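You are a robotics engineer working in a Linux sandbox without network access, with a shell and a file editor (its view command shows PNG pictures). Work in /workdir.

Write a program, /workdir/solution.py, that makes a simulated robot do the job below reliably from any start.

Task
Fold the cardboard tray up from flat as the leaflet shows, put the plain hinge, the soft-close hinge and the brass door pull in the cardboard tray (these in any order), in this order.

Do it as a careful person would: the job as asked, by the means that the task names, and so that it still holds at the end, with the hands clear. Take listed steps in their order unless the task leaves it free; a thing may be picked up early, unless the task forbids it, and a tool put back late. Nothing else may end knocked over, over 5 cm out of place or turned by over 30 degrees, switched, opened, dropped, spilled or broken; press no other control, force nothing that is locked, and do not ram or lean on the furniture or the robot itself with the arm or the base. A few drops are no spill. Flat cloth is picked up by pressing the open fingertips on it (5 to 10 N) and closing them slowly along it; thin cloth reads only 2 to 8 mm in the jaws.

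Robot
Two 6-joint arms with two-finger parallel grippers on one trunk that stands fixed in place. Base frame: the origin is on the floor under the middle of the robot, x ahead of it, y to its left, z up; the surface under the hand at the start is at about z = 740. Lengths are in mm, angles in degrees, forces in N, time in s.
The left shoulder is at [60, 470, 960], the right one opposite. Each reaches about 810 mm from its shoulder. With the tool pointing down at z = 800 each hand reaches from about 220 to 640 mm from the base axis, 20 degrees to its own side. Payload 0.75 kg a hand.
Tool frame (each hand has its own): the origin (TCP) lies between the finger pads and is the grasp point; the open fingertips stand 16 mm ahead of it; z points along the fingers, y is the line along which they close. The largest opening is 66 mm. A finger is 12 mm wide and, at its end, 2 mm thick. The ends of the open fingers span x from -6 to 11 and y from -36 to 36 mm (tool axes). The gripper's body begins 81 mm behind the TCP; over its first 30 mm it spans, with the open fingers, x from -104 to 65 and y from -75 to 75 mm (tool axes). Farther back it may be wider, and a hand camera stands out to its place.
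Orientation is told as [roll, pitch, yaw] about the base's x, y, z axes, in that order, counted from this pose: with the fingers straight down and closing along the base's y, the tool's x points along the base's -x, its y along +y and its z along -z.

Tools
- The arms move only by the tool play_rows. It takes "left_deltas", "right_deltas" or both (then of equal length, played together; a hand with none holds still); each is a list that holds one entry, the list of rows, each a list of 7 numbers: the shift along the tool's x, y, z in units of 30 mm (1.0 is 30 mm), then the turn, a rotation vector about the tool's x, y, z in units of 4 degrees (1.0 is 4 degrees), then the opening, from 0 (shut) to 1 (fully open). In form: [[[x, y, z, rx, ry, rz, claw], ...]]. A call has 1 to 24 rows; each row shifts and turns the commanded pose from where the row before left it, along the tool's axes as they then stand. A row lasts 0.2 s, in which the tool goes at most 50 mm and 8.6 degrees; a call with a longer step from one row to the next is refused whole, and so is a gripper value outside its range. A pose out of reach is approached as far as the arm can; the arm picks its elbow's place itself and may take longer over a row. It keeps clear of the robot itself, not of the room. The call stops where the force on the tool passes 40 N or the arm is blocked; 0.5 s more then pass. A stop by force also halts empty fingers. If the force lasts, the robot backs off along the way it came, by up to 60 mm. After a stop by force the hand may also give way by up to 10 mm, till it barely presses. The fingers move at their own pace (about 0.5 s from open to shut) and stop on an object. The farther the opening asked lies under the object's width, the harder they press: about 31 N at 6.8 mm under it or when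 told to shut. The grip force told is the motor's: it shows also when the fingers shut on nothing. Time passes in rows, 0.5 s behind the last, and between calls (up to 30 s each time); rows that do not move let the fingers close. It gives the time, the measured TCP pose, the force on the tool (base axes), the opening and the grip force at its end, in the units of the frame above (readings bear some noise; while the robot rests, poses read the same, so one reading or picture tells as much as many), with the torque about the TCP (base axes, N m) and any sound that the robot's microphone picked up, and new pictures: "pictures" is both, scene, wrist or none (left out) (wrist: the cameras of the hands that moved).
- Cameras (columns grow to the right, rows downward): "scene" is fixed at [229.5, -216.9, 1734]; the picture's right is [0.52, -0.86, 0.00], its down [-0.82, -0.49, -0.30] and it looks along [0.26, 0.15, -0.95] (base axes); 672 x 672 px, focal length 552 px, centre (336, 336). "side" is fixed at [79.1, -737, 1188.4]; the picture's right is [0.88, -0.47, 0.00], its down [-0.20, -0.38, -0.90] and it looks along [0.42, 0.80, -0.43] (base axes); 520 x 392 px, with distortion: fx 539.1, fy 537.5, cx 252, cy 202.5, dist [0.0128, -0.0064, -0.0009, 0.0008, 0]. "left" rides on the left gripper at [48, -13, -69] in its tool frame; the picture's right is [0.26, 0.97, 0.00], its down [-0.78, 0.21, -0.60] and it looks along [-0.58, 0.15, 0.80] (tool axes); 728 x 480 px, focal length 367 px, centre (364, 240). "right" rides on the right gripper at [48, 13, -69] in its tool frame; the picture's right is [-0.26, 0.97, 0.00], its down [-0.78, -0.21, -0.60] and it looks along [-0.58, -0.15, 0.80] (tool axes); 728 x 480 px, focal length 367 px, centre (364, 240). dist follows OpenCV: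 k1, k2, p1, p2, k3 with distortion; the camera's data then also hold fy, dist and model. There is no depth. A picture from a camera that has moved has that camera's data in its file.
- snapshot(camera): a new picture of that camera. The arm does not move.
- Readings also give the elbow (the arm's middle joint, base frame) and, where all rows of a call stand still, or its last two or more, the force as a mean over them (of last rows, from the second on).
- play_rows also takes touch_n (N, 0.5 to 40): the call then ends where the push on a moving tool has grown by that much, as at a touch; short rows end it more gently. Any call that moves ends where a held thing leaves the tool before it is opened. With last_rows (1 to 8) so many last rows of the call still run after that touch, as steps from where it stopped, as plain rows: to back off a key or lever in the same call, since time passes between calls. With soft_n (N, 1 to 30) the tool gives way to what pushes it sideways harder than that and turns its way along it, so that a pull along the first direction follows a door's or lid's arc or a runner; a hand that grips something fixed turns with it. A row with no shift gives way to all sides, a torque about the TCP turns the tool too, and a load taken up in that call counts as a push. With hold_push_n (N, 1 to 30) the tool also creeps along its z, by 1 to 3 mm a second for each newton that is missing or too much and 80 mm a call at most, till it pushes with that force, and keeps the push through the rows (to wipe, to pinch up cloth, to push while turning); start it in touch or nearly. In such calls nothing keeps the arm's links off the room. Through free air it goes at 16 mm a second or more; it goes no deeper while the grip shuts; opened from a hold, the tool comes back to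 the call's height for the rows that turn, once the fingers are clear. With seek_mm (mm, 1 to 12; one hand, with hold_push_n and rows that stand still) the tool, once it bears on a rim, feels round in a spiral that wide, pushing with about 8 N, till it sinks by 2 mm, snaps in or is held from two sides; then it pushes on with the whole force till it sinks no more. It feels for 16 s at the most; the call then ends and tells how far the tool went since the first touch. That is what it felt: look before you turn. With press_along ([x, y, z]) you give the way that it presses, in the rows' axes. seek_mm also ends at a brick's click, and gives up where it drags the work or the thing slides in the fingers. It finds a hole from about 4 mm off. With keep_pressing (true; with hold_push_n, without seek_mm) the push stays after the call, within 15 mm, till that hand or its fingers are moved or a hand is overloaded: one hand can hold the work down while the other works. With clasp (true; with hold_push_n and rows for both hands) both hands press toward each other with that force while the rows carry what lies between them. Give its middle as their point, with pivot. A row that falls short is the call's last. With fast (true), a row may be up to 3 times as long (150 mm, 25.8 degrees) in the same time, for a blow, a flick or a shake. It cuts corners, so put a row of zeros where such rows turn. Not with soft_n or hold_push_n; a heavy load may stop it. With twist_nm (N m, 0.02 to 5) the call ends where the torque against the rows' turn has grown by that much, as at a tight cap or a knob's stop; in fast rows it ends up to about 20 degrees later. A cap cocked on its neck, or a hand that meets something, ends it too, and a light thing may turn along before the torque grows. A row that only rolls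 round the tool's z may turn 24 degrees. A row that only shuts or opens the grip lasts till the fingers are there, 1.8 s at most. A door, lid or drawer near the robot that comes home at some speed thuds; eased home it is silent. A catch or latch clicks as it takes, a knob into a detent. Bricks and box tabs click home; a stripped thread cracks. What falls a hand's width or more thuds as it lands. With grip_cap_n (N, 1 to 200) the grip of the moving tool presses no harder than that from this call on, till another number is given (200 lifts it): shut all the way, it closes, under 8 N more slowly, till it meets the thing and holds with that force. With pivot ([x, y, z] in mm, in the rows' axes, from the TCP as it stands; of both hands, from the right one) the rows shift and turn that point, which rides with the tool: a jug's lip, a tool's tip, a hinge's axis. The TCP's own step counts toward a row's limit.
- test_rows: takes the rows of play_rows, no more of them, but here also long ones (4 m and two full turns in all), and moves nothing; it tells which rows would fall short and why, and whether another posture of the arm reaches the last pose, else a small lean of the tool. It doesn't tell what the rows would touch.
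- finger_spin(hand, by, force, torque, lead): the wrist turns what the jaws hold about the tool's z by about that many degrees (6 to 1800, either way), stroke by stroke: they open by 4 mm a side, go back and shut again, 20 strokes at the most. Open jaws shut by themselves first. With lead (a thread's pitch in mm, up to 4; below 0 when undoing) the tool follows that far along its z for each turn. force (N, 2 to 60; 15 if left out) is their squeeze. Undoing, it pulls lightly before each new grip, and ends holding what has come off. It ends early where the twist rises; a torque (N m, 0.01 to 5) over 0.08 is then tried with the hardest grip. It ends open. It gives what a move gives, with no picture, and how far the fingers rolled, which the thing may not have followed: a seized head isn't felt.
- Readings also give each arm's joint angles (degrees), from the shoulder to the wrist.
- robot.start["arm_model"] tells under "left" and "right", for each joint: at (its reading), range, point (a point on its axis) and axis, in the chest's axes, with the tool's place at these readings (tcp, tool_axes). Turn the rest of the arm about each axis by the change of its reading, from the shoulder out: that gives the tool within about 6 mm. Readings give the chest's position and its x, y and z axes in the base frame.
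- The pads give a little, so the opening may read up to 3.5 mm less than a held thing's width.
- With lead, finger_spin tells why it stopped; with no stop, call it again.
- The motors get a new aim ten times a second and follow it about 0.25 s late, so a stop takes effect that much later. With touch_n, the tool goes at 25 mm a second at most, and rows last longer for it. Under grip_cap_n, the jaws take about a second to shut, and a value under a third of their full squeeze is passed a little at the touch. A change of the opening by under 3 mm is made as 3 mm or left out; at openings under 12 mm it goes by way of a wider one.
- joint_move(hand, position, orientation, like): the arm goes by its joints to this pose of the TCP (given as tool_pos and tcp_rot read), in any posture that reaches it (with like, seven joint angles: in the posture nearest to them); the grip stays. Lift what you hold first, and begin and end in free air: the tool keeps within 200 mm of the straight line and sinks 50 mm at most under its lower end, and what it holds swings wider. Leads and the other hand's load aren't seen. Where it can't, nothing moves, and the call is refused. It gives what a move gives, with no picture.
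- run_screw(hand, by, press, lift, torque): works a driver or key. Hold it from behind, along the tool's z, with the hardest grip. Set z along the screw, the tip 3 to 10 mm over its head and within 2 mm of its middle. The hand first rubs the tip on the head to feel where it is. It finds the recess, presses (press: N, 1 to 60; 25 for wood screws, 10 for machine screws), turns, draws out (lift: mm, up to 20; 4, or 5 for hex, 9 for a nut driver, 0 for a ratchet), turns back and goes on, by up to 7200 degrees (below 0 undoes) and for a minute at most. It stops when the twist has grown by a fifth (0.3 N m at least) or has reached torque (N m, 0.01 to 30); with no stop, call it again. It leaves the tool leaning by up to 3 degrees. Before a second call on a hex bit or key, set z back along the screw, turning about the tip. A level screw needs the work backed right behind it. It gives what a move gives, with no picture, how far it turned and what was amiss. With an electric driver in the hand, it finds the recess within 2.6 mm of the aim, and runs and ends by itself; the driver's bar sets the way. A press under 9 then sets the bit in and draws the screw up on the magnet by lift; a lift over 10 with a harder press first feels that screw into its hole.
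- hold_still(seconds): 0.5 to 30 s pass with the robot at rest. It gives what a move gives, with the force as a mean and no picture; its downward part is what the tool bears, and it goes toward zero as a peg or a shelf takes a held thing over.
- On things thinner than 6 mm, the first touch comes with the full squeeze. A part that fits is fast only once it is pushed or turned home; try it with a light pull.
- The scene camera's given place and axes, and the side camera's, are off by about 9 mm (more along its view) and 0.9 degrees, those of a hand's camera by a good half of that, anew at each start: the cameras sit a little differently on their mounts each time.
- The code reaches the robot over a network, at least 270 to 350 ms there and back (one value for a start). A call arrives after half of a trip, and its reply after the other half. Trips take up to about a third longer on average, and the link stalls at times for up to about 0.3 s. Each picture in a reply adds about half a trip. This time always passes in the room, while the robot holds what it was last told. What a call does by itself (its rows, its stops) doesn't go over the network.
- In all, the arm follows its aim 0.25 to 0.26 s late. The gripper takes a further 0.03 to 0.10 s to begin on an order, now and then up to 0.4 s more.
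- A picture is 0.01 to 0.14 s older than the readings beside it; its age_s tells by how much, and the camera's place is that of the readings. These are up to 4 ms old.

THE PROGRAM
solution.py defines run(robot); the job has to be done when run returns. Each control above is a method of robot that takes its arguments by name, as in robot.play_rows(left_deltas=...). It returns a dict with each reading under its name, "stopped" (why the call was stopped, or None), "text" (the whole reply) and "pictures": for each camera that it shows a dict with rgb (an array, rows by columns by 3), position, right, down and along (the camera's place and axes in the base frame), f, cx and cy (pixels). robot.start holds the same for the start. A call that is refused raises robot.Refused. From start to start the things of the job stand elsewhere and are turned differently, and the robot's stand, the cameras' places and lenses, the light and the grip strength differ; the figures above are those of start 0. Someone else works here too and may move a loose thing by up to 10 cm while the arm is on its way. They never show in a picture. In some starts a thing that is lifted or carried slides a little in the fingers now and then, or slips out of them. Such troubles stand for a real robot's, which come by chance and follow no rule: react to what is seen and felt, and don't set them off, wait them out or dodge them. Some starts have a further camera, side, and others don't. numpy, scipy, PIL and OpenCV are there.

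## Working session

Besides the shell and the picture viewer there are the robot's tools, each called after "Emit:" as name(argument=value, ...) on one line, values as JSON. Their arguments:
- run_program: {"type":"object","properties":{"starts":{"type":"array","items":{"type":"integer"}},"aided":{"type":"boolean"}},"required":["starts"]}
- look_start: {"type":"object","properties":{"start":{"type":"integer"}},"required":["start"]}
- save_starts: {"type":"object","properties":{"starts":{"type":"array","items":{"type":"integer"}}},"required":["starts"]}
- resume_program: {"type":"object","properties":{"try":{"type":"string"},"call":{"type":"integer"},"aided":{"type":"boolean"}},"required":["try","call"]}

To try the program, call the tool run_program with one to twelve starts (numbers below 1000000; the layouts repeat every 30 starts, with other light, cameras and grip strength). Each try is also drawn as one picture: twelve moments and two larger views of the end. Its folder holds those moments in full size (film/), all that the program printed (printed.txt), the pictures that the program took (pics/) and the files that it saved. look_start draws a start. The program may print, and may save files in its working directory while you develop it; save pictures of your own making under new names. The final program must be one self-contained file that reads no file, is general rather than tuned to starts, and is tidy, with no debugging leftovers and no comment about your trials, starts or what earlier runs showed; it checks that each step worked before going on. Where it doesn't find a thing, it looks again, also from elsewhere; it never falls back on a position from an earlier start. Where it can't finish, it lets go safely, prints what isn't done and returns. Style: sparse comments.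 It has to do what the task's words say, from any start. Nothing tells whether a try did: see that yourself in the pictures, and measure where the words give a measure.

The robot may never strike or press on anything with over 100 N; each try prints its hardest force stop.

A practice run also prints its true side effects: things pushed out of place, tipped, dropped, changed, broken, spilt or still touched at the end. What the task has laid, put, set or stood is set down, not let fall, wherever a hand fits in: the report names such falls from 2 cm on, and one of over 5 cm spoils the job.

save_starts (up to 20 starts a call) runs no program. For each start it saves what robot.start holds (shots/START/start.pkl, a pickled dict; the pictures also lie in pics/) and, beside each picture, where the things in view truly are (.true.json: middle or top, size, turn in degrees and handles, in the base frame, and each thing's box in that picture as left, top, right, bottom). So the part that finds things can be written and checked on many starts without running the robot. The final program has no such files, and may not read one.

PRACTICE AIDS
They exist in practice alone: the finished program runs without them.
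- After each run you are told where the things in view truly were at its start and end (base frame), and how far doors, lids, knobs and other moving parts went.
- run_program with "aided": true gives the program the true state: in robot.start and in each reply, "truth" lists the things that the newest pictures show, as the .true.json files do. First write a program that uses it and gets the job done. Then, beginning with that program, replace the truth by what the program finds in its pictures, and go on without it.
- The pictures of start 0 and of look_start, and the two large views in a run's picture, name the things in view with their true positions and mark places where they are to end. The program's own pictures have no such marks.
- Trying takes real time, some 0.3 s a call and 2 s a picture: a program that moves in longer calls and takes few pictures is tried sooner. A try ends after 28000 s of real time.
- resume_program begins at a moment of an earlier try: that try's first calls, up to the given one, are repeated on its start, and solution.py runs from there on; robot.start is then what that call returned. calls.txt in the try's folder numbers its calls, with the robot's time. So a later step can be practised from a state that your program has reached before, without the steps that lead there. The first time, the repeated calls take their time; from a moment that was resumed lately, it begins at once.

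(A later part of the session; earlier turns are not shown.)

View /workdir/runs/095_start2010/film.png

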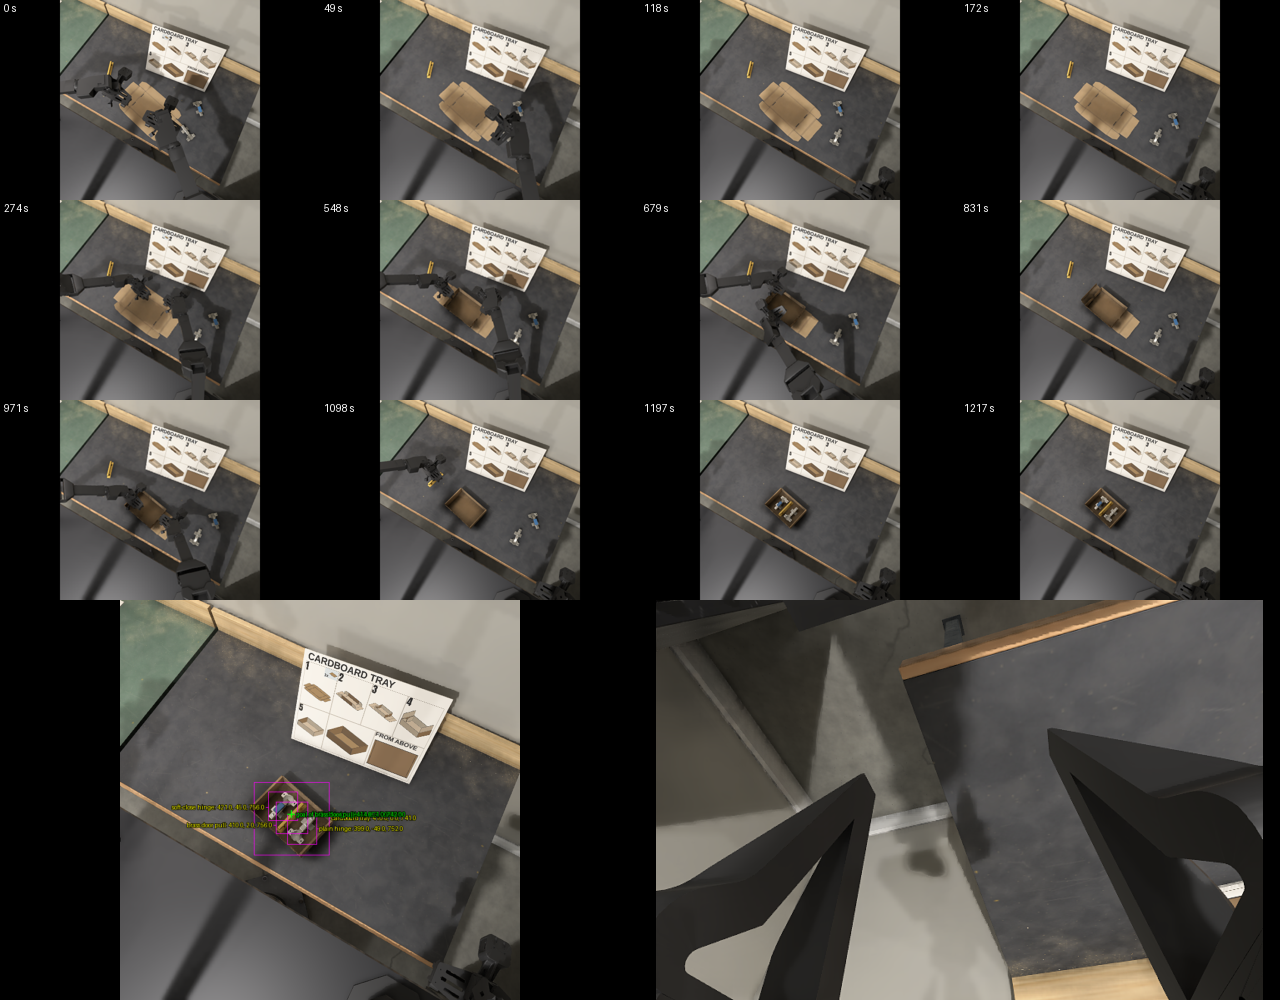

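```bash
cd /workdir/runs/095_start2010; ls; ls film pics | head -50; grep -n -i "stopp" calls.txt | cut -c1-250; sed -n 1,3p calls.txt | cut -c1-400; cat printed.txt
```

```text
calls.txt
film
film.png
pics
printed.txt
solution.py
film:
00_0s.png
01_49s.png
02_118s.png
03_172s.png
04_274s.png
05_548s.png
06_679s.png
07_831s.png
08_971s.png
09_1098s.png
10_1197s.png
11_1217s.png

pics:
000_left.json
000_left.png
000_right.json
000_right.png
000_scene.json
000_scene.png
000_side.json
000_side.png
004_scene.json
004_scene.png
007_left.json
007_left.png
009_left.json
009_left.png
012_left.json
012_left.png
014_left.json
014_left.png
017_left.json
017_left.png
019_left.json
019_left.png
022_left.json
022_left.png
024_left.json
024_left.png
030_right.json
030_right.png
032_right.json
032_right.png
035_right.json
035_right.png
037_right.json
037_right.png
040_right.json
1 5.6 s play_rows
2 6.8 s play_rows
3 7.2 s snapshot
close_end: stopped in row 12 (right hand): the force on the tool passed its limit at 40 N (the readings are from after the stop)
close_end: the inner wall did not go down
The tray is folded and holds both hinges and the pull.
```

Emit:
run_program(starts=[2020,2021,2022,2023,2024,2025,2026,2027,2028,2029])

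```text
start 2020: the program ran to its end; ended at 1161 s after 416 calls; force stops 0; side effects: none; picture: runs/096_start2020/film.png
truly, at the start (base frame, mm): cardboard tray middle [421.0, -18.0, 741.0], turned -83.0 degrees; plain hinge middle [400.0, -309.0, 750.0], turned 83.0 degrees; cardboard tray inside top [425.0, -18.0, 742.0], turned -83.0 degrees; soft-close hinge middle [519.0, -251.0, 754.0], turned -6.0 degrees; brass door pull middle [385.0, 341.0, 754.0], turned 47.0 degrees; cardboard tray right wall top middle [439.0, -177.0, 741.0], turned to 0.0 degrees (shut 90.0, open 0.0); cardboard tray right inner wall middle [442.0, -205.0, 741.0], turned to 0.0 degrees (shut 90.0, open 0.0); cardboard tray right outer wall middle [436.0, -149.0, 741.0], turned to 0.0 degrees (shut 90.0, open 0.0); cardboard tray left front ear middle [310.0, 105.0, 741.0], turned to 0.0 degrees (shut 90.0, open 0.0); cardboard tray right front ear middle [341.0, -163.0, 741.0], turned to 0.0 degrees (shut 90.0, open 0.0); cardboard tray left outer wall middle [406.0, 113.0, 741.0], turned to 0.0 degrees (shut 90.0, open 0.0); cardboard tray left wall top middle [402.0, 141.0, 741.0], turned to 0.0 degrees (shut 90.0, open 0.0); cardboard tray left inner wall middle [399.0, 169.0, 741.0], turned to 0.0 degrees (shut 90.0, open 0.0); cardboard tray right back ear middle [531.0, -141.0, 741.0], turned to 0.0 degrees (shut 90.0, open 0.0); cardboard tray front wall middle [324.0, -29.0, 741.0], turned to 0.0 degrees (shut 90.0, open 0.0); cardboard tray left back ear middle [500.0, 127.0, 741.0], turned to 0.0 degrees (shut 90.0, open 0.0)
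truly, at the end (base frame, mm): cardboard tray middle [405.0, 7.0, 741.0], turned -98.0 degrees; plain hinge middle [399.0, -42.0, 752.0], turned -8.0 degrees; cardboard tray inside top [409.0, 6.0, 742.0], turned -98.0 degrees; soft-close hinge middle [414.0, 52.0, 756.0], turned -9.0 degrees; brass door pull middle [407.0, 7.0, 756.0], turned -8.0 degrees
truly, parts that move: cardboard tray right wall top turns from 90 (shut) to 0 (open) degrees: 0 at the start, -0.1 to 89 on the way, 87.6 at the end; cardboard tray right inner wall turns from 90 (shut) to 0 (open) degrees: 0 at the start, 0 to 129.6 on the way, 91.6 at the end; cardboard tray right outer wall turns from 90 (shut) to 0 (open) degrees: 0 at the start, -0.1 to 90.5 on the way, 89.5 at the end; cardboard tray left front ear turns from 90 (shut) to 0 (open) degrees: 0 at the start, -27.1 to 150.2 on the way, 89.6 at the end; cardboard tray right front ear turns from 90 (shut) to 0 (open) degrees: 0 at the start, -25.9 to 151.2 on the way, 89.6 at the end; cardboard tray left outer wall turns from 90 (shut) to 0 (open) degrees: 0 at the start, -0.1 to 90.5 on the way, 89.5 at the end; cardboard tray left wall top turns from 90 (shut) to 0 (open) degrees: 0 at the start, -0.1 to 95.9 on the way, 94.2 at the end; cardboard tray left inner wall turns from 90 (shut) to 0 (open) degrees: 0 at the start, 0 to 132.6 on the way, 85 at the end
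pack: there is no hinge at [ 538. -532.]
The tray is folded and holds both hinges and the pull.

start 2021: the program ran to its end; ended at 971 s after 359 calls; force stops 0; side effects: none; picture: runs/096_start2021/film.png
truly, at the start (base frame, mm): cardboard tray middle [435.0, 85.0, 741.0], turned 57.0 degrees; plain hinge middle [460.0, -278.0, 750.0], turned -52.0 degrees; cardboard tray inside top [432.0, 87.0, 742.0], turned 57.0 degrees; soft-close hinge middle [572.0, -342.0, 754.0], turned 76.0 degrees; brass door pull middle [294.0, 345.0, 754.0], turned 63.0 degrees; cardboard tray left inner wall middle [333.0, -73.0, 741.0], turned to 0.0 degrees (shut 90.0, open 0.0); cardboard tray left wall top middle [348.0, -50.0, 741.0], turned to 0.0 degrees (shut 90.0, open 0.0); cardboard tray right back ear middle [428.0, 250.0, 741.0], turned to 0.0 degrees (shut 90.0, open 0.0); cardboard tray left outer wall middle [364.0, -26.0, 741.0], turned to 0.0 degrees (shut 90.0, open 0.0); cardboard tray left front ear middle [442.0, -80.0, 741.0], turned to 0.0 degrees (shut 90.0, open 0.0); cardboard tray right outer wall middle [506.0, 196.0, 741.0], turned to 0.0 degrees (shut 90.0, open 0.0); cardboard tray right wall top middle [522.0, 220.0, 741.0], turned to 0.0 degrees (shut 90.0, open 0.0); cardboard tray back wall middle [353.0, 138.0, 741.0], turned to 0.0 degrees (shut 90.0, open 0.0); cardboard tray right inner wall middle [537.0, 243.0, 741.0], turned to 0.0 degrees (shut 90.0, open 0.0); cardboard tray left back ear middle [282.0, 23.0, 741.0], turned to 0.0 degrees (shut 90.0, open 0.0); cardboard tray right front ear middle [588.0, 147.0, 741.0], turned to 0.0 degrees (shut 90.0, open 0.0)
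truly, at the end (base frame, mm): cardboard tray middle [406.0, 2.0, 741.0], turned 79.0 degrees; plain hinge middle [396.0, -47.0, 752.0], turned -10.0 degrees; cardboard tray inside top [402.0, 3.0, 742.0], turned 79.0 degrees; soft-close hinge middle [415.0, 48.0, 756.0], turned -11.0 degrees; brass door pull middle [411.0, 0.0, 756.0], turned -11.0 degrees
truly, parts that move: cardboard tray left inner wall turns from 90 (shut) to 0 (open) degrees: 0 at the start, 0 to 130.8 on the way, 93.2 at the end; cardboard tray left wall top turns from 90 (shut) to 0 (open) degrees: 0 at the start, -0.1 to 87.3 on the way, 86 at the end; cardboard tray right back ear turns from 90 (shut) to 0 (open) degrees: 0 at the start, -25.6 to 151.3 on the way, 89.6 at the end; cardboard tray left outer wall turns from 90 (shut) to 0 (open) degrees: 0 at the start, -0.1 to 90.5 on the way, 89.5 at the end; cardboard tray left front ear turns from 90 (shut) to 0 (open) degrees: 0 at the start, -23.2 to 150.6 on the way, 89.6 at the end; cardboard tray right outer wall turns from 90 (shut) to 0 (open) degrees: 0 at the start, -0.1 to 90.5 on the way, 89.5 at the end; cardboard tray right wall top turns from 90 (shut) to 0 (open) degrees: 0 at the start, -0.1 to 91.4 on the way, 89.6 at the end; cardboard tray back wall turns from 90 (shut) to 0 (open) degrees: 0 at the start, 0 to 147.9 on the way, 89.2 at the end
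The tray is folded and holds both hinges and the pull.

start 2022: the program ran to its end; ended at 925 s after 337 calls; force stops 0; side effects: none; picture: runs/096_start2022/film.png
truly, at the start (base frame, mm): cardboard tray middle [404.0, -126.0, 741.0], turned -103.0 degrees; plain hinge middle [360.0, -323.0, 752.0], turned -50.0 degrees; cardboard tray inside top [408.0, -127.0, 742.0], turned -103.0 degrees; soft-close hinge middle [599.0, -327.0, 754.0], turned 67.0 degrees; brass door pull middle [635.0, 371.0, 754.0], turned 81.0 degrees; cardboard tray left inner wall middle [447.0, 58.0, 741.0], turned to 0.0 degrees (shut 90.0, open 0.0); cardboard tray left wall top middle [440.0, 30.0, 741.0], turned to 0.0 degrees (shut 90.0, open 0.0); cardboard tray left front ear middle [342.0, 28.0, 741.0], turned to 0.0 degrees (shut 90.0, open 0.0); cardboard tray left outer wall middle [434.0, 3.0, 741.0], turned to 0.0 degrees (shut 90.0, open 0.0); cardboard tray left back ear middle [528.0, -16.0, 741.0], turned to 0.0 degrees (shut 90.0, open 0.0); cardboard tray right outer wall middle [374.0, -254.0, 741.0], turned to -0.0 degrees (shut 90.0, open 0.0); cardboard tray right wall top middle [367.0, -282.0, 741.0], turned to -0.0 degrees (shut 90.0, open 0.0); cardboard tray right inner wall middle [361.0, -309.0, 741.0], turned to 0.0 degrees (shut 90.0, open 0.0); cardboard tray right front ear middle [280.0, -236.0, 741.0], turned to 0.0 degrees (shut 90.0, open 0.0); cardboard tray right back ear middle [466.0, -279.0, 741.0], turned to 0.0 degrees (shut 90.0, open 0.0); cardboard tray front wall middle [309.0, -104.0, 741.0], turned to 0.0 degrees (shut 90.0, open 0.0)
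truly, at the end (base frame, mm): cardboard tray middle [403.0, 4.0, 741.0], turned -100.0 degrees; plain hinge middle [397.0, -44.0, 752.0], turned -9.0 degrees; cardboard tray inside top [407.0, 3.0, 742.0], turned -100.0 degrees; soft-close hinge middle [408.0, 50.0, 756.0], turned -10.0 degrees; brass door pull middle [394.0, 9.0, 756.0], turned 171.0 degrees
truly, parts that move: cardboard tray left inner wall turns from 90 (shut) to 0 (open) degrees: 0 at the start, 0 to 138.1 on the way, 88.8 at the end; cardboard tray left wall top turns from 90 (shut) to 0 (open) degrees: 0 at the start, -0.1 to 92.1 on the way, 90.4 at the end; cardboard tray left front ear turns from 90 (shut) to 0 (open) degrees: 0 at the start, -26.1 to 150.8 on the way, 89.6 at the end; cardboard tray left outer wall turns from 90 (shut) to 0 (open) degrees: 0 at the start, -0.1 to 90.5 on the way, 89.5 at the end; cardboard tray left back ear turns from 90 (shut) to 0 (open) degrees: 0 at the start, -21.8 to 150.5 on the way, 89.6 at the end; cardboard tray right outer wall turns from 90 (shut) to 0 (open) degrees: -0 at the start, -0.1 to 90.5 on the way, 89.5 at the end; cardboard tray right wall top turns from 90 (shut) to 0 (open) degrees: -0 at the start, -0.1 to 95.8 on the way, 94.4 at the end; cardboard tray right inner wall turns from 90 (shut) to 0 (open) degrees: 0 at the start, 0 to 129.5 on the way, 84.8 at the end
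The tray is folded and holds both hinges and the pull.

start 2023: the program ran to its end; ended at 957 s after 343 calls; force stops 0; side effects: none; picture: runs/096_start2023/film.png
truly, at the start (base frame, mm): cardboard tray middle [437.0, -127.0, 741.0], turned -84.0 degrees; plain hinge middle [429.0, -455.0, 750.0], turned 140.0 degrees; cardboard tray inside top [441.0, -127.0, 742.0], turned -84.0 degrees; soft-close hinge middle [579.0, -336.0, 754.0], turned -42.0 degrees; brass door pull middle [669.0, 255.0, 754.0], turned -111.0 degrees; cardboard tray left front ear middle [327.0, -4.0, 741.0], turned to 0.0 degrees (shut 90.0, open 0.0); cardboard tray left inner wall middle [416.0, 60.0, 741.0], turned to 0.0 degrees (shut 90.0, open 0.0); cardboard tray left wall top middle [419.0, 32.0, 741.0], turned to 0.0 degrees (shut 90.0, open 0.0); cardboard tray left outer wall middle [422.0, 4.0, 741.0], turned to 0.0 degrees (shut 90.0, open 0.0); cardboard tray right front ear middle [357.0, -272.0, 741.0], turned to 0.0 degrees (shut 90.0, open 0.0); cardboard tray right inner wall middle [458.0, -314.0, 741.0], turned to 0.0 degrees (shut 90.0, open 0.0); cardboard tray right wall top middle [455.0, -286.0, 741.0], turned to 0.0 degrees (shut 90.0, open 0.0); cardboard tray right outer wall middle [452.0, -258.0, 741.0], turned to 0.0 degrees (shut 90.0, open 0.0); cardboard tray left back ear middle [517.0, 18.0, 741.0], turned to 0.0 degrees (shut 90.0, open 0.0); cardboard tray front wall middle [340.0, -138.0, 741.0], turned to 0.0 degrees (shut 90.0, open 0.0); cardboard tray right back ear middle [547.0, -251.0, 741.0], turned to 0.0 degrees (shut 90.0, open 0.0)
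truly, at the end (base frame, mm): cardboard tray middle [399.0, 2.0, 741.0], turned -100.0 degrees; plain hinge middle [390.0, -47.0, 752.0], turned 172.0 degrees; cardboard tray inside top [403.0, 1.0, 742.0], turned -100.0 degrees; soft-close hinge middle [407.0, 51.0, 756.0], turned -11.0 degrees; brass door pull middle [399.0, 4.0, 756.0], turned 171.0 degrees
truly, parts that move: cardboard tray left front ear turns from 90 (shut) to 0 (open) degrees: 0 at the start, -20.5 to 151.1 on the way, 89.6 at the end; cardboard tray left inner wall turns from 90 (shut) to 0 (open) degrees: 0 at the start, 0 to 130.7 on the way, 85 at the end; cardboard tray left wall top turns from 90 (shut) to 0 (open) degrees: 0 at the start, -0.1 to 95.8 on the way, 94.2 at the end; cardboard tray left outer wall turns from 90 (shut) to 0 (open) degrees: 0 at the start, -0.1 to 90.5 on the way, 89.5 at the end; cardboard tray right front ear turns from 90 (shut) to 0 (open) degrees: 0 at the start, -18.8 to 151 on the way, 89.6 at the end; cardboard tray right inner wall turns from 90 (shut) to 0 (open) degrees: 0 at the start, 0 to 130.6 on the way, 91 at the end; cardboard tray right wall top turns from 90 (shut) to 0 (open) degrees: 0 at the start, -0.1 to 89.6 on the way, 88.2 at the end; cardboard tray right outer wall turns from 90 (shut) to 0 (open) degrees: 0 at the start, -0.1 to 90.5 on the way, 89.5 at the end
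The tray is folded and holds both hinges and the pull.

start 2024: the program ran to its end; ended at 976 s after 357 calls; force stops 0; side effects: none; picture: runs/096_start2024/film.png
truly, at the start (base frame, mm): cardboard tray middle [388.0, -56.0, 741.0], turned -88.0 degrees; plain hinge middle [418.0, -345.0, 750.0], turned 84.0 degrees; cardboard tray inside top [392.0, -56.0, 742.0], turned -88.0 degrees; soft-close hinge middle [547.0, -290.0, 754.0], turned -54.0 degrees; brass door pull middle [334.0, 304.0, 754.0], turned 118.0 degrees; cardboard tray left wall top middle [383.0, 104.0, 741.0], turned to 0.0 degrees (shut 90.0, open 0.0); cardboard tray left outer wall middle [384.0, 76.0, 741.0], turned to 0.0 degrees (shut 90.0, open 0.0); cardboard tray left inner wall middle [382.0, 132.0, 741.0], turned to 0.0 degrees (shut 90.0, open 0.0); cardboard tray left front ear middle [288.0, 76.0, 741.0], turned to 0.0 degrees (shut 90.0, open 0.0); cardboard tray left back ear middle [479.0, 82.0, 741.0], turned to 0.0 degrees (shut 90.0, open 0.0); cardboard tray front wall middle [291.0, -59.0, 741.0], turned to 0.0 degrees (shut 90.0, open 0.0); cardboard tray right wall top middle [393.0, -216.0, 741.0], turned to 0.0 degrees (shut 90.0, open 0.0); cardboard tray right inner wall middle [394.0, -244.0, 741.0], turned to 0.0 degrees (shut 90.0, open 0.0); cardboard tray right outer wall middle [392.0, -188.0, 741.0], turned to 0.0 degrees (shut 90.0, open 0.0); cardboard tray right front ear middle [296.0, -194.0, 741.0], turned to 0.0 degrees (shut 90.0, open 0.0); cardboard tray back wall middle [485.0, -53.0, 741.0], turned to -0.0 degrees (shut 90.0, open 0.0)
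truly, at the end (base frame, mm): cardboard tray middle [400.0, 6.0, 741.0], turned -102.0 degrees; plain hinge middle [384.0, -42.0, 752.0], turned -12.0 degrees; cardboard tray inside top [404.0, 5.0, 742.0], turned -102.0 degrees; soft-close hinge middle [411.0, 54.0, 756.0], turned -14.0 degrees; brass door pull middle [403.0, 11.0, 756.0], turned 167.0 degrees
truly, parts that move: cardboard tray left wall top turns from 90 (shut) to 0 (open) degrees: 0 at the start, -0.1 to 91.2 on the way, 89.6 at the end; cardboard tray left outer wall turns from 90 (shut) to 0 (open) degrees: 0 at the start, -0.1 to 90.5 on the way, 89.5 at the end; cardboard tray left inner wall turns from 90 (shut) to 0 (open) degrees: 0 at the start, 0 to 130.1 on the way, 89.6 at the end; cardboard tray left front ear turns from 90 (shut) to 0 (open) degrees: 0 at the start, -23.9 to 150.6 on the way, 89.6 at the end; cardboard tray left back ear turns from 90 (shut) to 0 (open) degrees: 0 at the start, -19.5 to 151.8 on the way, 89.6 at the end; cardboard tray front wall turns from 90 (shut) to 0 (open) degrees: 0 at the start, 0 to 147.3 on the way, 89.2 at the end; cardboard tray right wall top turns from 90 (shut) to 0 (open) degrees: 0 at the start, -0.1 to 88.5 on the way, 87.1 at the end; cardboard tray right inner wall turns from 90 (shut) to 0 (open) degrees: 0 at the start, 0 to 131.6 on the way, 92.1 at the end
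The tray is folded and holds both hinges and the pull.

start 2025: the program ran to its end; ended at 983 s after 358 calls; force stops 0; side effects: none; picture: runs/096_start2025/film.png
truly, at the start (base frame, mm): cardboard tray middle [384.0, 147.0, 741.0], turned -97.0 degrees; plain hinge middle [303.0, -202.0, 750.0], turned -58.0 degrees; cardboard tray inside top [388.0, 146.0, 742.0], turned -97.0 degrees; soft-close hinge middle [564.0, -251.0, 754.0], turned -73.0 degrees; brass door pull middle [248.0, 351.0, 754.0], turned -65.0 degrees; cardboard tray front wall middle [288.0, 159.0, 741.0], turned to 0.0 degrees (shut 90.0, open 0.0); cardboard tray left outer wall middle [401.0, 278.0, 741.0], turned to 0.0 degrees (shut 90.0, open 0.0); cardboard tray back wall middle [480.0, 134.0, 741.0], turned to 0.0 degrees (shut 90.0, open 0.0); cardboard tray left wall top middle [404.0, 306.0, 741.0], turned to 0.0 degrees (shut 90.0, open 0.0); cardboard tray left front ear middle [306.0, 293.0, 741.0], turned to 0.0 degrees (shut 90.0, open 0.0); cardboard tray left back ear middle [496.0, 269.0, 741.0], turned to 0.0 degrees (shut 90.0, open 0.0); cardboard tray left inner wall middle [408.0, 333.0, 741.0], turned to 0.0 degrees (shut 90.0, open 0.0); cardboard tray right outer wall middle [367.0, 16.0, 741.0], turned to 0.0 degrees (shut 90.0, open 0.0); cardboard tray right front ear middle [272.0, 25.0, 741.0], turned to 0.0 degrees (shut 90.0, open 0.0); cardboard tray right wall top middle [364.0, -12.0, 741.0], turned to 0.0 degrees (shut 90.0, open 0.0); cardboard tray right back ear middle [462.0, 1.0, 741.0], turned to 0.0 degrees (shut 90.0, open 0.0)
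truly, at the end (base frame, mm): cardboard tray middle [411.0, 5.0, 741.0], turned -99.0 degrees; plain hinge middle [400.0, -47.0, 752.0], turned -9.0 degrees; cardboard tray inside top [415.0, 5.0, 742.0], turned -99.0 degrees; soft-close hinge middle [416.0, 52.0, 756.0], turned 170.0 degrees; brass door pull middle [412.0, 5.0, 756.0], turned -9.0 degrees
truly, parts that move: cardboard tray front wall turns from 90 (shut) to 0 (open) degrees: 0 at the start, 0 to 147.6 on the way, 89.3 at the end; cardboard tray left outer wall turns from 90 (shut) to 0 (open) degrees: 0 at the start, -0.1 to 90.5 on the way, 89.5 at the end; cardboard tray back wall turns from 90 (shut) to 0 (open) degrees: 0 at the start, 0 to 146.6 on the way, 89.3 at the end; cardboard tray left wall top turns from 90 (shut) to 0 (open) degrees: 0 at the start, -0.2 to 90.2 on the way, 88.5 at the end; cardboard tray left front ear turns from 90 (shut) to 0 (open) degrees: 0 at the start, -24.8 to 151.3 on the way, 89.6 at the end; cardboard tray left back ear turns from 90 (shut) to 0 (open) degrees: 0 at the start, -20.8 to 151.4 on the way, 89.6 at the end; cardboard tray left inner wall turns from 90 (shut) to 0 (open) degrees: 0 at the start, 0 to 129 on the way, 90.7 at the end; cardboard tray right outer wall turns from 90 (shut) to 0 (open) degrees: 0 at the start, -0.1 to 90.5 on the way, 89.5 at the end
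The tray is folded and holds both hinges and the pull.

start 2026: the program ran to its end; ended at 1027 s after 360 calls; force stops 0; side effects: none; picture: runs/096_start2026/film.png
truly, at the start (base frame, mm): cardboard tray middle [499.0, 50.0, 741.0], turned 70.0 degrees; plain hinge middle [457.0, -346.0, 750.0], turned -137.0 degrees; cardboard tray inside top [495.0, 52.0, 742.0], turned 70.0 degrees; soft-close hinge middle [634.0, -267.0, 754.0], turned -138.0 degrees; brass door pull middle [406.0, 280.0, 754.0], turned -169.0 degrees; cardboard tray left inner wall middle [433.0, -126.0, 741.0], turned to 0.0 degrees (shut 90.0, open 0.0); cardboard tray back wall middle [408.0, 84.0, 741.0], turned to 0.0 degrees (shut 90.0, open 0.0); cardboard tray left wall top middle [442.0, -100.0, 741.0], turned to 0.0 degrees (shut 90.0, open 0.0); cardboard tray left outer wall middle [452.0, -73.0, 741.0], turned to 0.0 degrees (shut 90.0, open 0.0); cardboard tray left back ear middle [362.0, -43.0, 741.0], turned to 0.0 degrees (shut 90.0, open 0.0); cardboard tray right back ear middle [456.0, 211.0, 741.0], turned to 0.0 degrees (shut 90.0, open 0.0); cardboard tray left front ear middle [541.0, -110.0, 741.0], turned to 0.0 degrees (shut 90.0, open 0.0); cardboard tray right outer wall middle [545.0, 174.0, 741.0], turned to 0.0 degrees (shut 90.0, open 0.0); cardboard tray right wall top middle [555.0, 201.0, 741.0], turned to 0.0 degrees (shut 90.0, open 0.0); cardboard tray right inner wall middle [565.0, 227.0, 741.0], turned to 0.0 degrees (shut 90.0, open 0.0); cardboard tray front wall middle [590.0, 16.0, 741.0], turned to 0.0 degrees (shut 90.0, open 0.0)
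truly, at the end (base frame, mm): cardboard tray middle [404.0, 7.0, 741.0], turned 78.0 degrees; plain hinge middle [393.0, -41.0, 752.0], turned 168.0 degrees; cardboard tray inside top [400.0, 8.0, 742.0], turned 78.0 degrees; soft-close hinge middle [413.0, 54.0, 756.0], turned 168.0 degrees; brass door pull middle [406.0, 7.0, 756.0], turned 168.0 degrees
truly, parts that move: cardboard tray left inner wall turns from 90 (shut) to 0 (open) degrees: 0 at the start, 0 to 128.7 on the way, 92.9 at the end; cardboard tray back wall turns from 90 (shut) to 0 (open) degrees: 0 at the start, 0 to 144.2 on the way, 89.3 at the end; cardboard tray left wall top turns from 90 (shut) to 0 (open) degrees: 0 at the start, -0.2 to 87.7 on the way, 86.3 at the end; cardboard tray left outer wall turns from 90 (shut) to 0 (open) degrees: 0 at the start, -0.1 to 90.5 on the way, 89.5 at the end; cardboard tray left back ear turns from 90 (shut) to 0 (open) degrees: 0 at the start, -13.4 to 150.7 on the way, 89.6 at the end; cardboard tray right back ear turns from 90 (shut) to 0 (open) degrees: 0 at the start, -16.9 to 150.9 on the way, 89.6 at the end; cardboard tray left front ear turns from 90 (shut) to 0 (open) degrees: 0 at the start, -20.1 to 150.9 on the way, 89.6 at the end; cardboard tray right outer wall turns from 90 (shut) to 0 (open) degrees: 0 at the start, -0.1 to 90.5 on the way, 89.5 at the end
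The tray is folded and holds both hinges and the pull.

start 2027: the program ran to its end; ended at 978 s after 355 calls; force stops 0; side effects: none; picture: runs/096_start2027/film.png
truly, at the start (base frame, mm): cardboard tray middle [415.0, 132.0, 741.0], turned -122.0 degrees; plain hinge middle [258.0, -238.0, 750.0], turned -175.0 degrees; cardboard tray inside top [418.0, 130.0, 742.0], turned -122.0 degrees; soft-close hinge middle [502.0, -236.0, 754.0], turned -107.0 degrees; brass door pull middle [259.0, 342.0, 754.0], turned 136.0 degrees; cardboard tray left front ear middle [405.0, 298.0, 741.0], turned to 0.0 degrees (shut 90.0, open 0.0); cardboard tray left outer wall middle [484.0, 244.0, 741.0], turned to 0.0 degrees (shut 90.0, open 0.0); cardboard tray left wall top middle [499.0, 268.0, 741.0], turned to 0.0 degrees (shut 90.0, open 0.0); cardboard tray front wall middle [332.0, 184.0, 741.0], turned to 0.0 degrees (shut 90.0, open 0.0); cardboard tray left inner wall middle [514.0, 292.0, 741.0], turned to 0.0 degrees (shut 90.0, open 0.0); cardboard tray right inner wall middle [315.0, -27.0, 741.0], turned to 0.0 degrees (shut 90.0, open 0.0); cardboard tray right wall top middle [330.0, -4.0, 741.0], turned to 0.0 degrees (shut 90.0, open 0.0); cardboard tray right back ear middle [424.0, -33.0, 741.0], turned to 0.0 degrees (shut 90.0, open 0.0); cardboard tray right outer wall middle [345.0, 20.0, 741.0], turned to 0.0 degrees (shut 90.0, open 0.0); cardboard tray left back ear middle [567.0, 196.0, 741.0], turned to 0.0 degrees (shut 90.0, open 0.0); cardboard tray back wall middle [497.0, 81.0, 741.0], turned to 0.0 degrees (shut 90.0, open 0.0)
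truly, at the end (base frame, mm): cardboard tray middle [408.0, 3.0, 741.0], turned -99.0 degrees; plain hinge middle [400.0, -50.0, 752.0], turned 170.0 degrees; cardboard tray inside top [412.0, 2.0, 742.0], turned -99.0 degrees; soft-close hinge middle [413.0, 48.0, 756.0], turned 171.0 degrees; brass door pull middle [409.0, 2.0, 756.0], turned 171.0 degrees
truly, parts that move: cardboard tray left front ear turns from 90 (shut) to 0 (open) degrees: 0 at the start, -23.4 to 150.8 on the way, 89.6 at the end; cardboard tray left outer wall turns from 90 (shut) to 0 (open) degrees: 0 at the start, -0.1 to 90.5 on the way, 89.5 at the end; cardboard tray left wall top turns from 90 (shut) to 0 (open) degrees: 0 at the start, -0.1 to 89.7 on the way, 87.9 at the end; cardboard tray front wall turns from 90 (shut) to 0 (open) degrees: 0 at the start, 0 to 147.1 on the way, 89.2 at the end; cardboard tray left inner wall turns from 90 (shut) to 0 (open) degrees: 0 at the start, 0 to 128.5 on the way, 91.3 at the end; cardboard tray right inner wall turns from 90 (shut) to 0 (open) degrees: 0 at the start, 0 to 132.2 on the way, 89.8 at the end; cardboard tray right wall top turns from 90 (shut) to 0 (open) degrees: 0 at the start, -0.1 to 90.9 on the way, 89.4 at the end; cardboard tray right back ear turns from 90 (shut) to 0 (open) degrees: 0 at the start, -19.2 to 150.5 on the way, 89.6 at the end
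The tray is folded and holds both hinges and the pull.

start 2028: the program ran to its end; ended at 1117 s after 410 calls; force stops 0; side effects: none; picture: runs/096_start2028/film.png
truly, at the start (base frame, mm): cardboard tray middle [444.0, -6.0, 741.0], turned -80.0 degrees; plain hinge middle [343.0, -307.0, 750.0], turned -1.0 degrees; cardboard tray inside top [448.0, -5.0, 742.0], turned -80.0 degrees; soft-close hinge middle [554.0, -272.0, 754.0], turned -169.0 degrees; brass door pull middle [368.0, 429.0, 754.0], turned -5.0 degrees; cardboard tray right front ear middle [374.0, -156.0, 741.0], turned to 0.0 degrees (shut 90.0, open 0.0); cardboard tray right wall top middle [472.0, -164.0, 741.0], turned to 0.0 degrees (shut 90.0, open 0.0); cardboard tray right inner wall middle [477.0, -191.0, 741.0], turned to 0.0 degrees (shut 90.0, open 0.0); cardboard tray right outer wall middle [467.0, -136.0, 741.0], turned to 0.0 degrees (shut 90.0, open 0.0); cardboard tray front wall middle [349.0, -23.0, 741.0], turned to 0.0 degrees (shut 90.0, open 0.0); cardboard tray left front ear middle [327.0, 110.0, 741.0], turned to 0.0 degrees (shut 90.0, open 0.0); cardboard tray left outer wall middle [421.0, 124.0, 741.0], turned to 0.0 degrees (shut 90.0, open 0.0); cardboard tray left wall top middle [416.0, 152.0, 741.0], turned to 0.0 degrees (shut 90.0, open 0.0); cardboard tray right back ear middle [562.0, -122.0, 741.0], turned to 0.0 degrees (shut 90.0, open 0.0); cardboard tray left inner wall middle [411.0, 179.0, 741.0], turned to 0.0 degrees (shut 90.0, open 0.0); cardboard tray left back ear middle [515.0, 144.0, 741.0], turned to 0.0 degrees (shut 90.0, open 0.0)
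truly, at the end (base frame, mm): cardboard tray middle [399.0, 1.0, 741.0], turned -95.0 degrees; plain hinge middle [394.0, -48.0, 752.0], turned -4.0 degrees; cardboard tray inside top [403.0, 0.0, 742.0], turned -95.0 degrees; soft-close hinge middle [405.0, 51.0, 756.0], turned 175.0 degrees; brass door pull middle [403.0, -1.0, 756.0], turned -4.0 degrees
truly, parts that move: cardboard tray right front ear turns from 90 (shut) to 0 (open) degrees: 0 at the start, -25.8 to 151.2 on the way, 89.6 at the end; cardboard tray right wall top turns from 90 (shut) to 0 (open) degrees: 0 at the start, -0.2 to 100.7 on the way, 95 at the end; cardboard tray right inner wall turns from 90 (shut) to 0 (open) degrees: 0 at the start, 0 to 107.9 on the way, 84.2 at the end; cardboard tray right outer wall turns from 90 (shut) to 0 (open) degrees: 0 at the start, -0.1 to 90.5 on the way, 89.5 at the end; cardboard tray front wall turns from 90 (shut) to 0 (open) degrees: 0 at the start, 0 to 148.2 on the way, 89.3 at the end; cardboard tray left front ear turns from 90 (shut) to 0 (open) degrees: 0 at the start, -26.3 to 150.8 on the way, 89.6 at the end; cardboard tray left outer wall turns from 90 (shut) to 0 (open) degrees: 0 at the start, -0.1 to 90.5 on the way, 89.5 at the end; cardboard tray left wall top turns from 90 (shut) to 0 (open) degrees: 0 at the start, -0.1 to 87.9 on the way, 86.2 at the end
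make_room: stopped in row 6 (right hand): the held thing left the tool
make_room: stopped in row 5 (right hand): the held thing left the tool
close_end: the inner wall does not close up
The tray is folded and holds both hinges and the pull.

start 2029: the program ran to its end; ended at 948 s after 344 calls; force stops 0; side effects: none; picture: runs/096_start2029/film.png
truly, at the start (base frame, mm): cardboard tray middle [371.0, -11.0, 741.0], turned 64.0 degrees; plain hinge middle [360.0, -417.0, 750.0], turned 34.0 degrees; cardboard tray inside top [367.0, -9.0, 742.0], turned 64.0 degrees; soft-close hinge middle [420.0, -280.0, 754.0], turned 67.0 degrees; brass door pull middle [370.0, 339.0, 754.0], turned -144.0 degrees; cardboard tray left front ear middle [399.0, -174.0, 741.0], turned to 0.0 degrees (shut 90.0, open 0.0); cardboard tray left inner wall middle [289.0, -181.0, 741.0], turned to 0.0 degrees (shut 90.0, open 0.0); cardboard tray left wall top middle [301.0, -156.0, 741.0], turned to 0.0 degrees (shut 90.0, open 0.0); cardboard tray left outer wall middle [314.0, -130.0, 741.0], turned to 0.0 degrees (shut 90.0, open 0.0); cardboard tray back wall middle [283.0, 31.0, 741.0], turned to 0.0 degrees (shut 90.0, open 0.0); cardboard tray front wall middle [458.0, -53.0, 741.0], turned to 0.0 degrees (shut 90.0, open 0.0); cardboard tray right back ear middle [343.0, 152.0, 741.0], turned to 0.0 degrees (shut 90.0, open 0.0); cardboard tray right outer wall middle [427.0, 108.0, 741.0], turned to 0.0 degrees (shut 90.0, open 0.0); cardboard tray right wall top middle [440.0, 134.0, 741.0], turned to 0.0 degrees (shut 90.0, open 0.0); cardboard tray left back ear middle [226.0, -92.0, 741.0], turned to 0.0 degrees (shut 90.0, open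 0.0); cardboard tray right inner wall middle [452.0, 159.0, 741.0], turned to 0.0 degrees (shut 90.0, open 0.0)
truly, at the end (base frame, mm): cardboard tray middle [394.0, 9.0, 741.0], turned 78.0 degrees; plain hinge middle [381.0, -41.0, 752.0], turned -12.0 degrees; cardboard tray inside top [390.0, 10.0, 742.0], turned 78.0 degrees; soft-close hinge middle [399.0, 56.0, 756.0], turned -13.0 degrees; brass door pull middle [396.0, 11.0, 756.0], turned 168.0 degrees
truly, parts that move: cardboard tray left front ear turns from 90 (shut) to 0 (open) degrees: 0 at the start, -21 to 151.5 on the way, 89.6 at the end; cardboard tray left inner wall turns from 90 (shut) to 0 (open) degrees: 0 at the start, 0 to 107.7 on the way, 83.6 at the end; cardboard tray left wall top turns from 90 (shut) to 0 (open) degrees: 0 at the start, -0.1 to 97.8 on the way, 95.6 at the end; cardboard tray left outer wall turns from 90 (shut) to 0 (open) degrees: 0 at the start, -0.1 to 90.5 on the way, 89.5 at the end; cardboard tray back wall turns from 90 (shut) to 0 (open) degrees: 0 at the start, 0 to 148.9 on the way, 89.3 at the end; cardboard tray front wall turns from 90 (shut) to 0 (open) degrees: 0 at the start, 0 to 145.9 on the way, 89.3 at the end; cardboard tray right back ear turns from 90 (shut) to 0 (open) degrees: 0 at the start, -27.8 to 151 on the way, 89.6 at the end; cardboard tray right outer wall turns from 90 (shut) to 0 (open) degrees: 0 at the start, -0.1 to 90.5 on the way, 89.5 at the end
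The tray is folded and holds both hinges and the pull.
```

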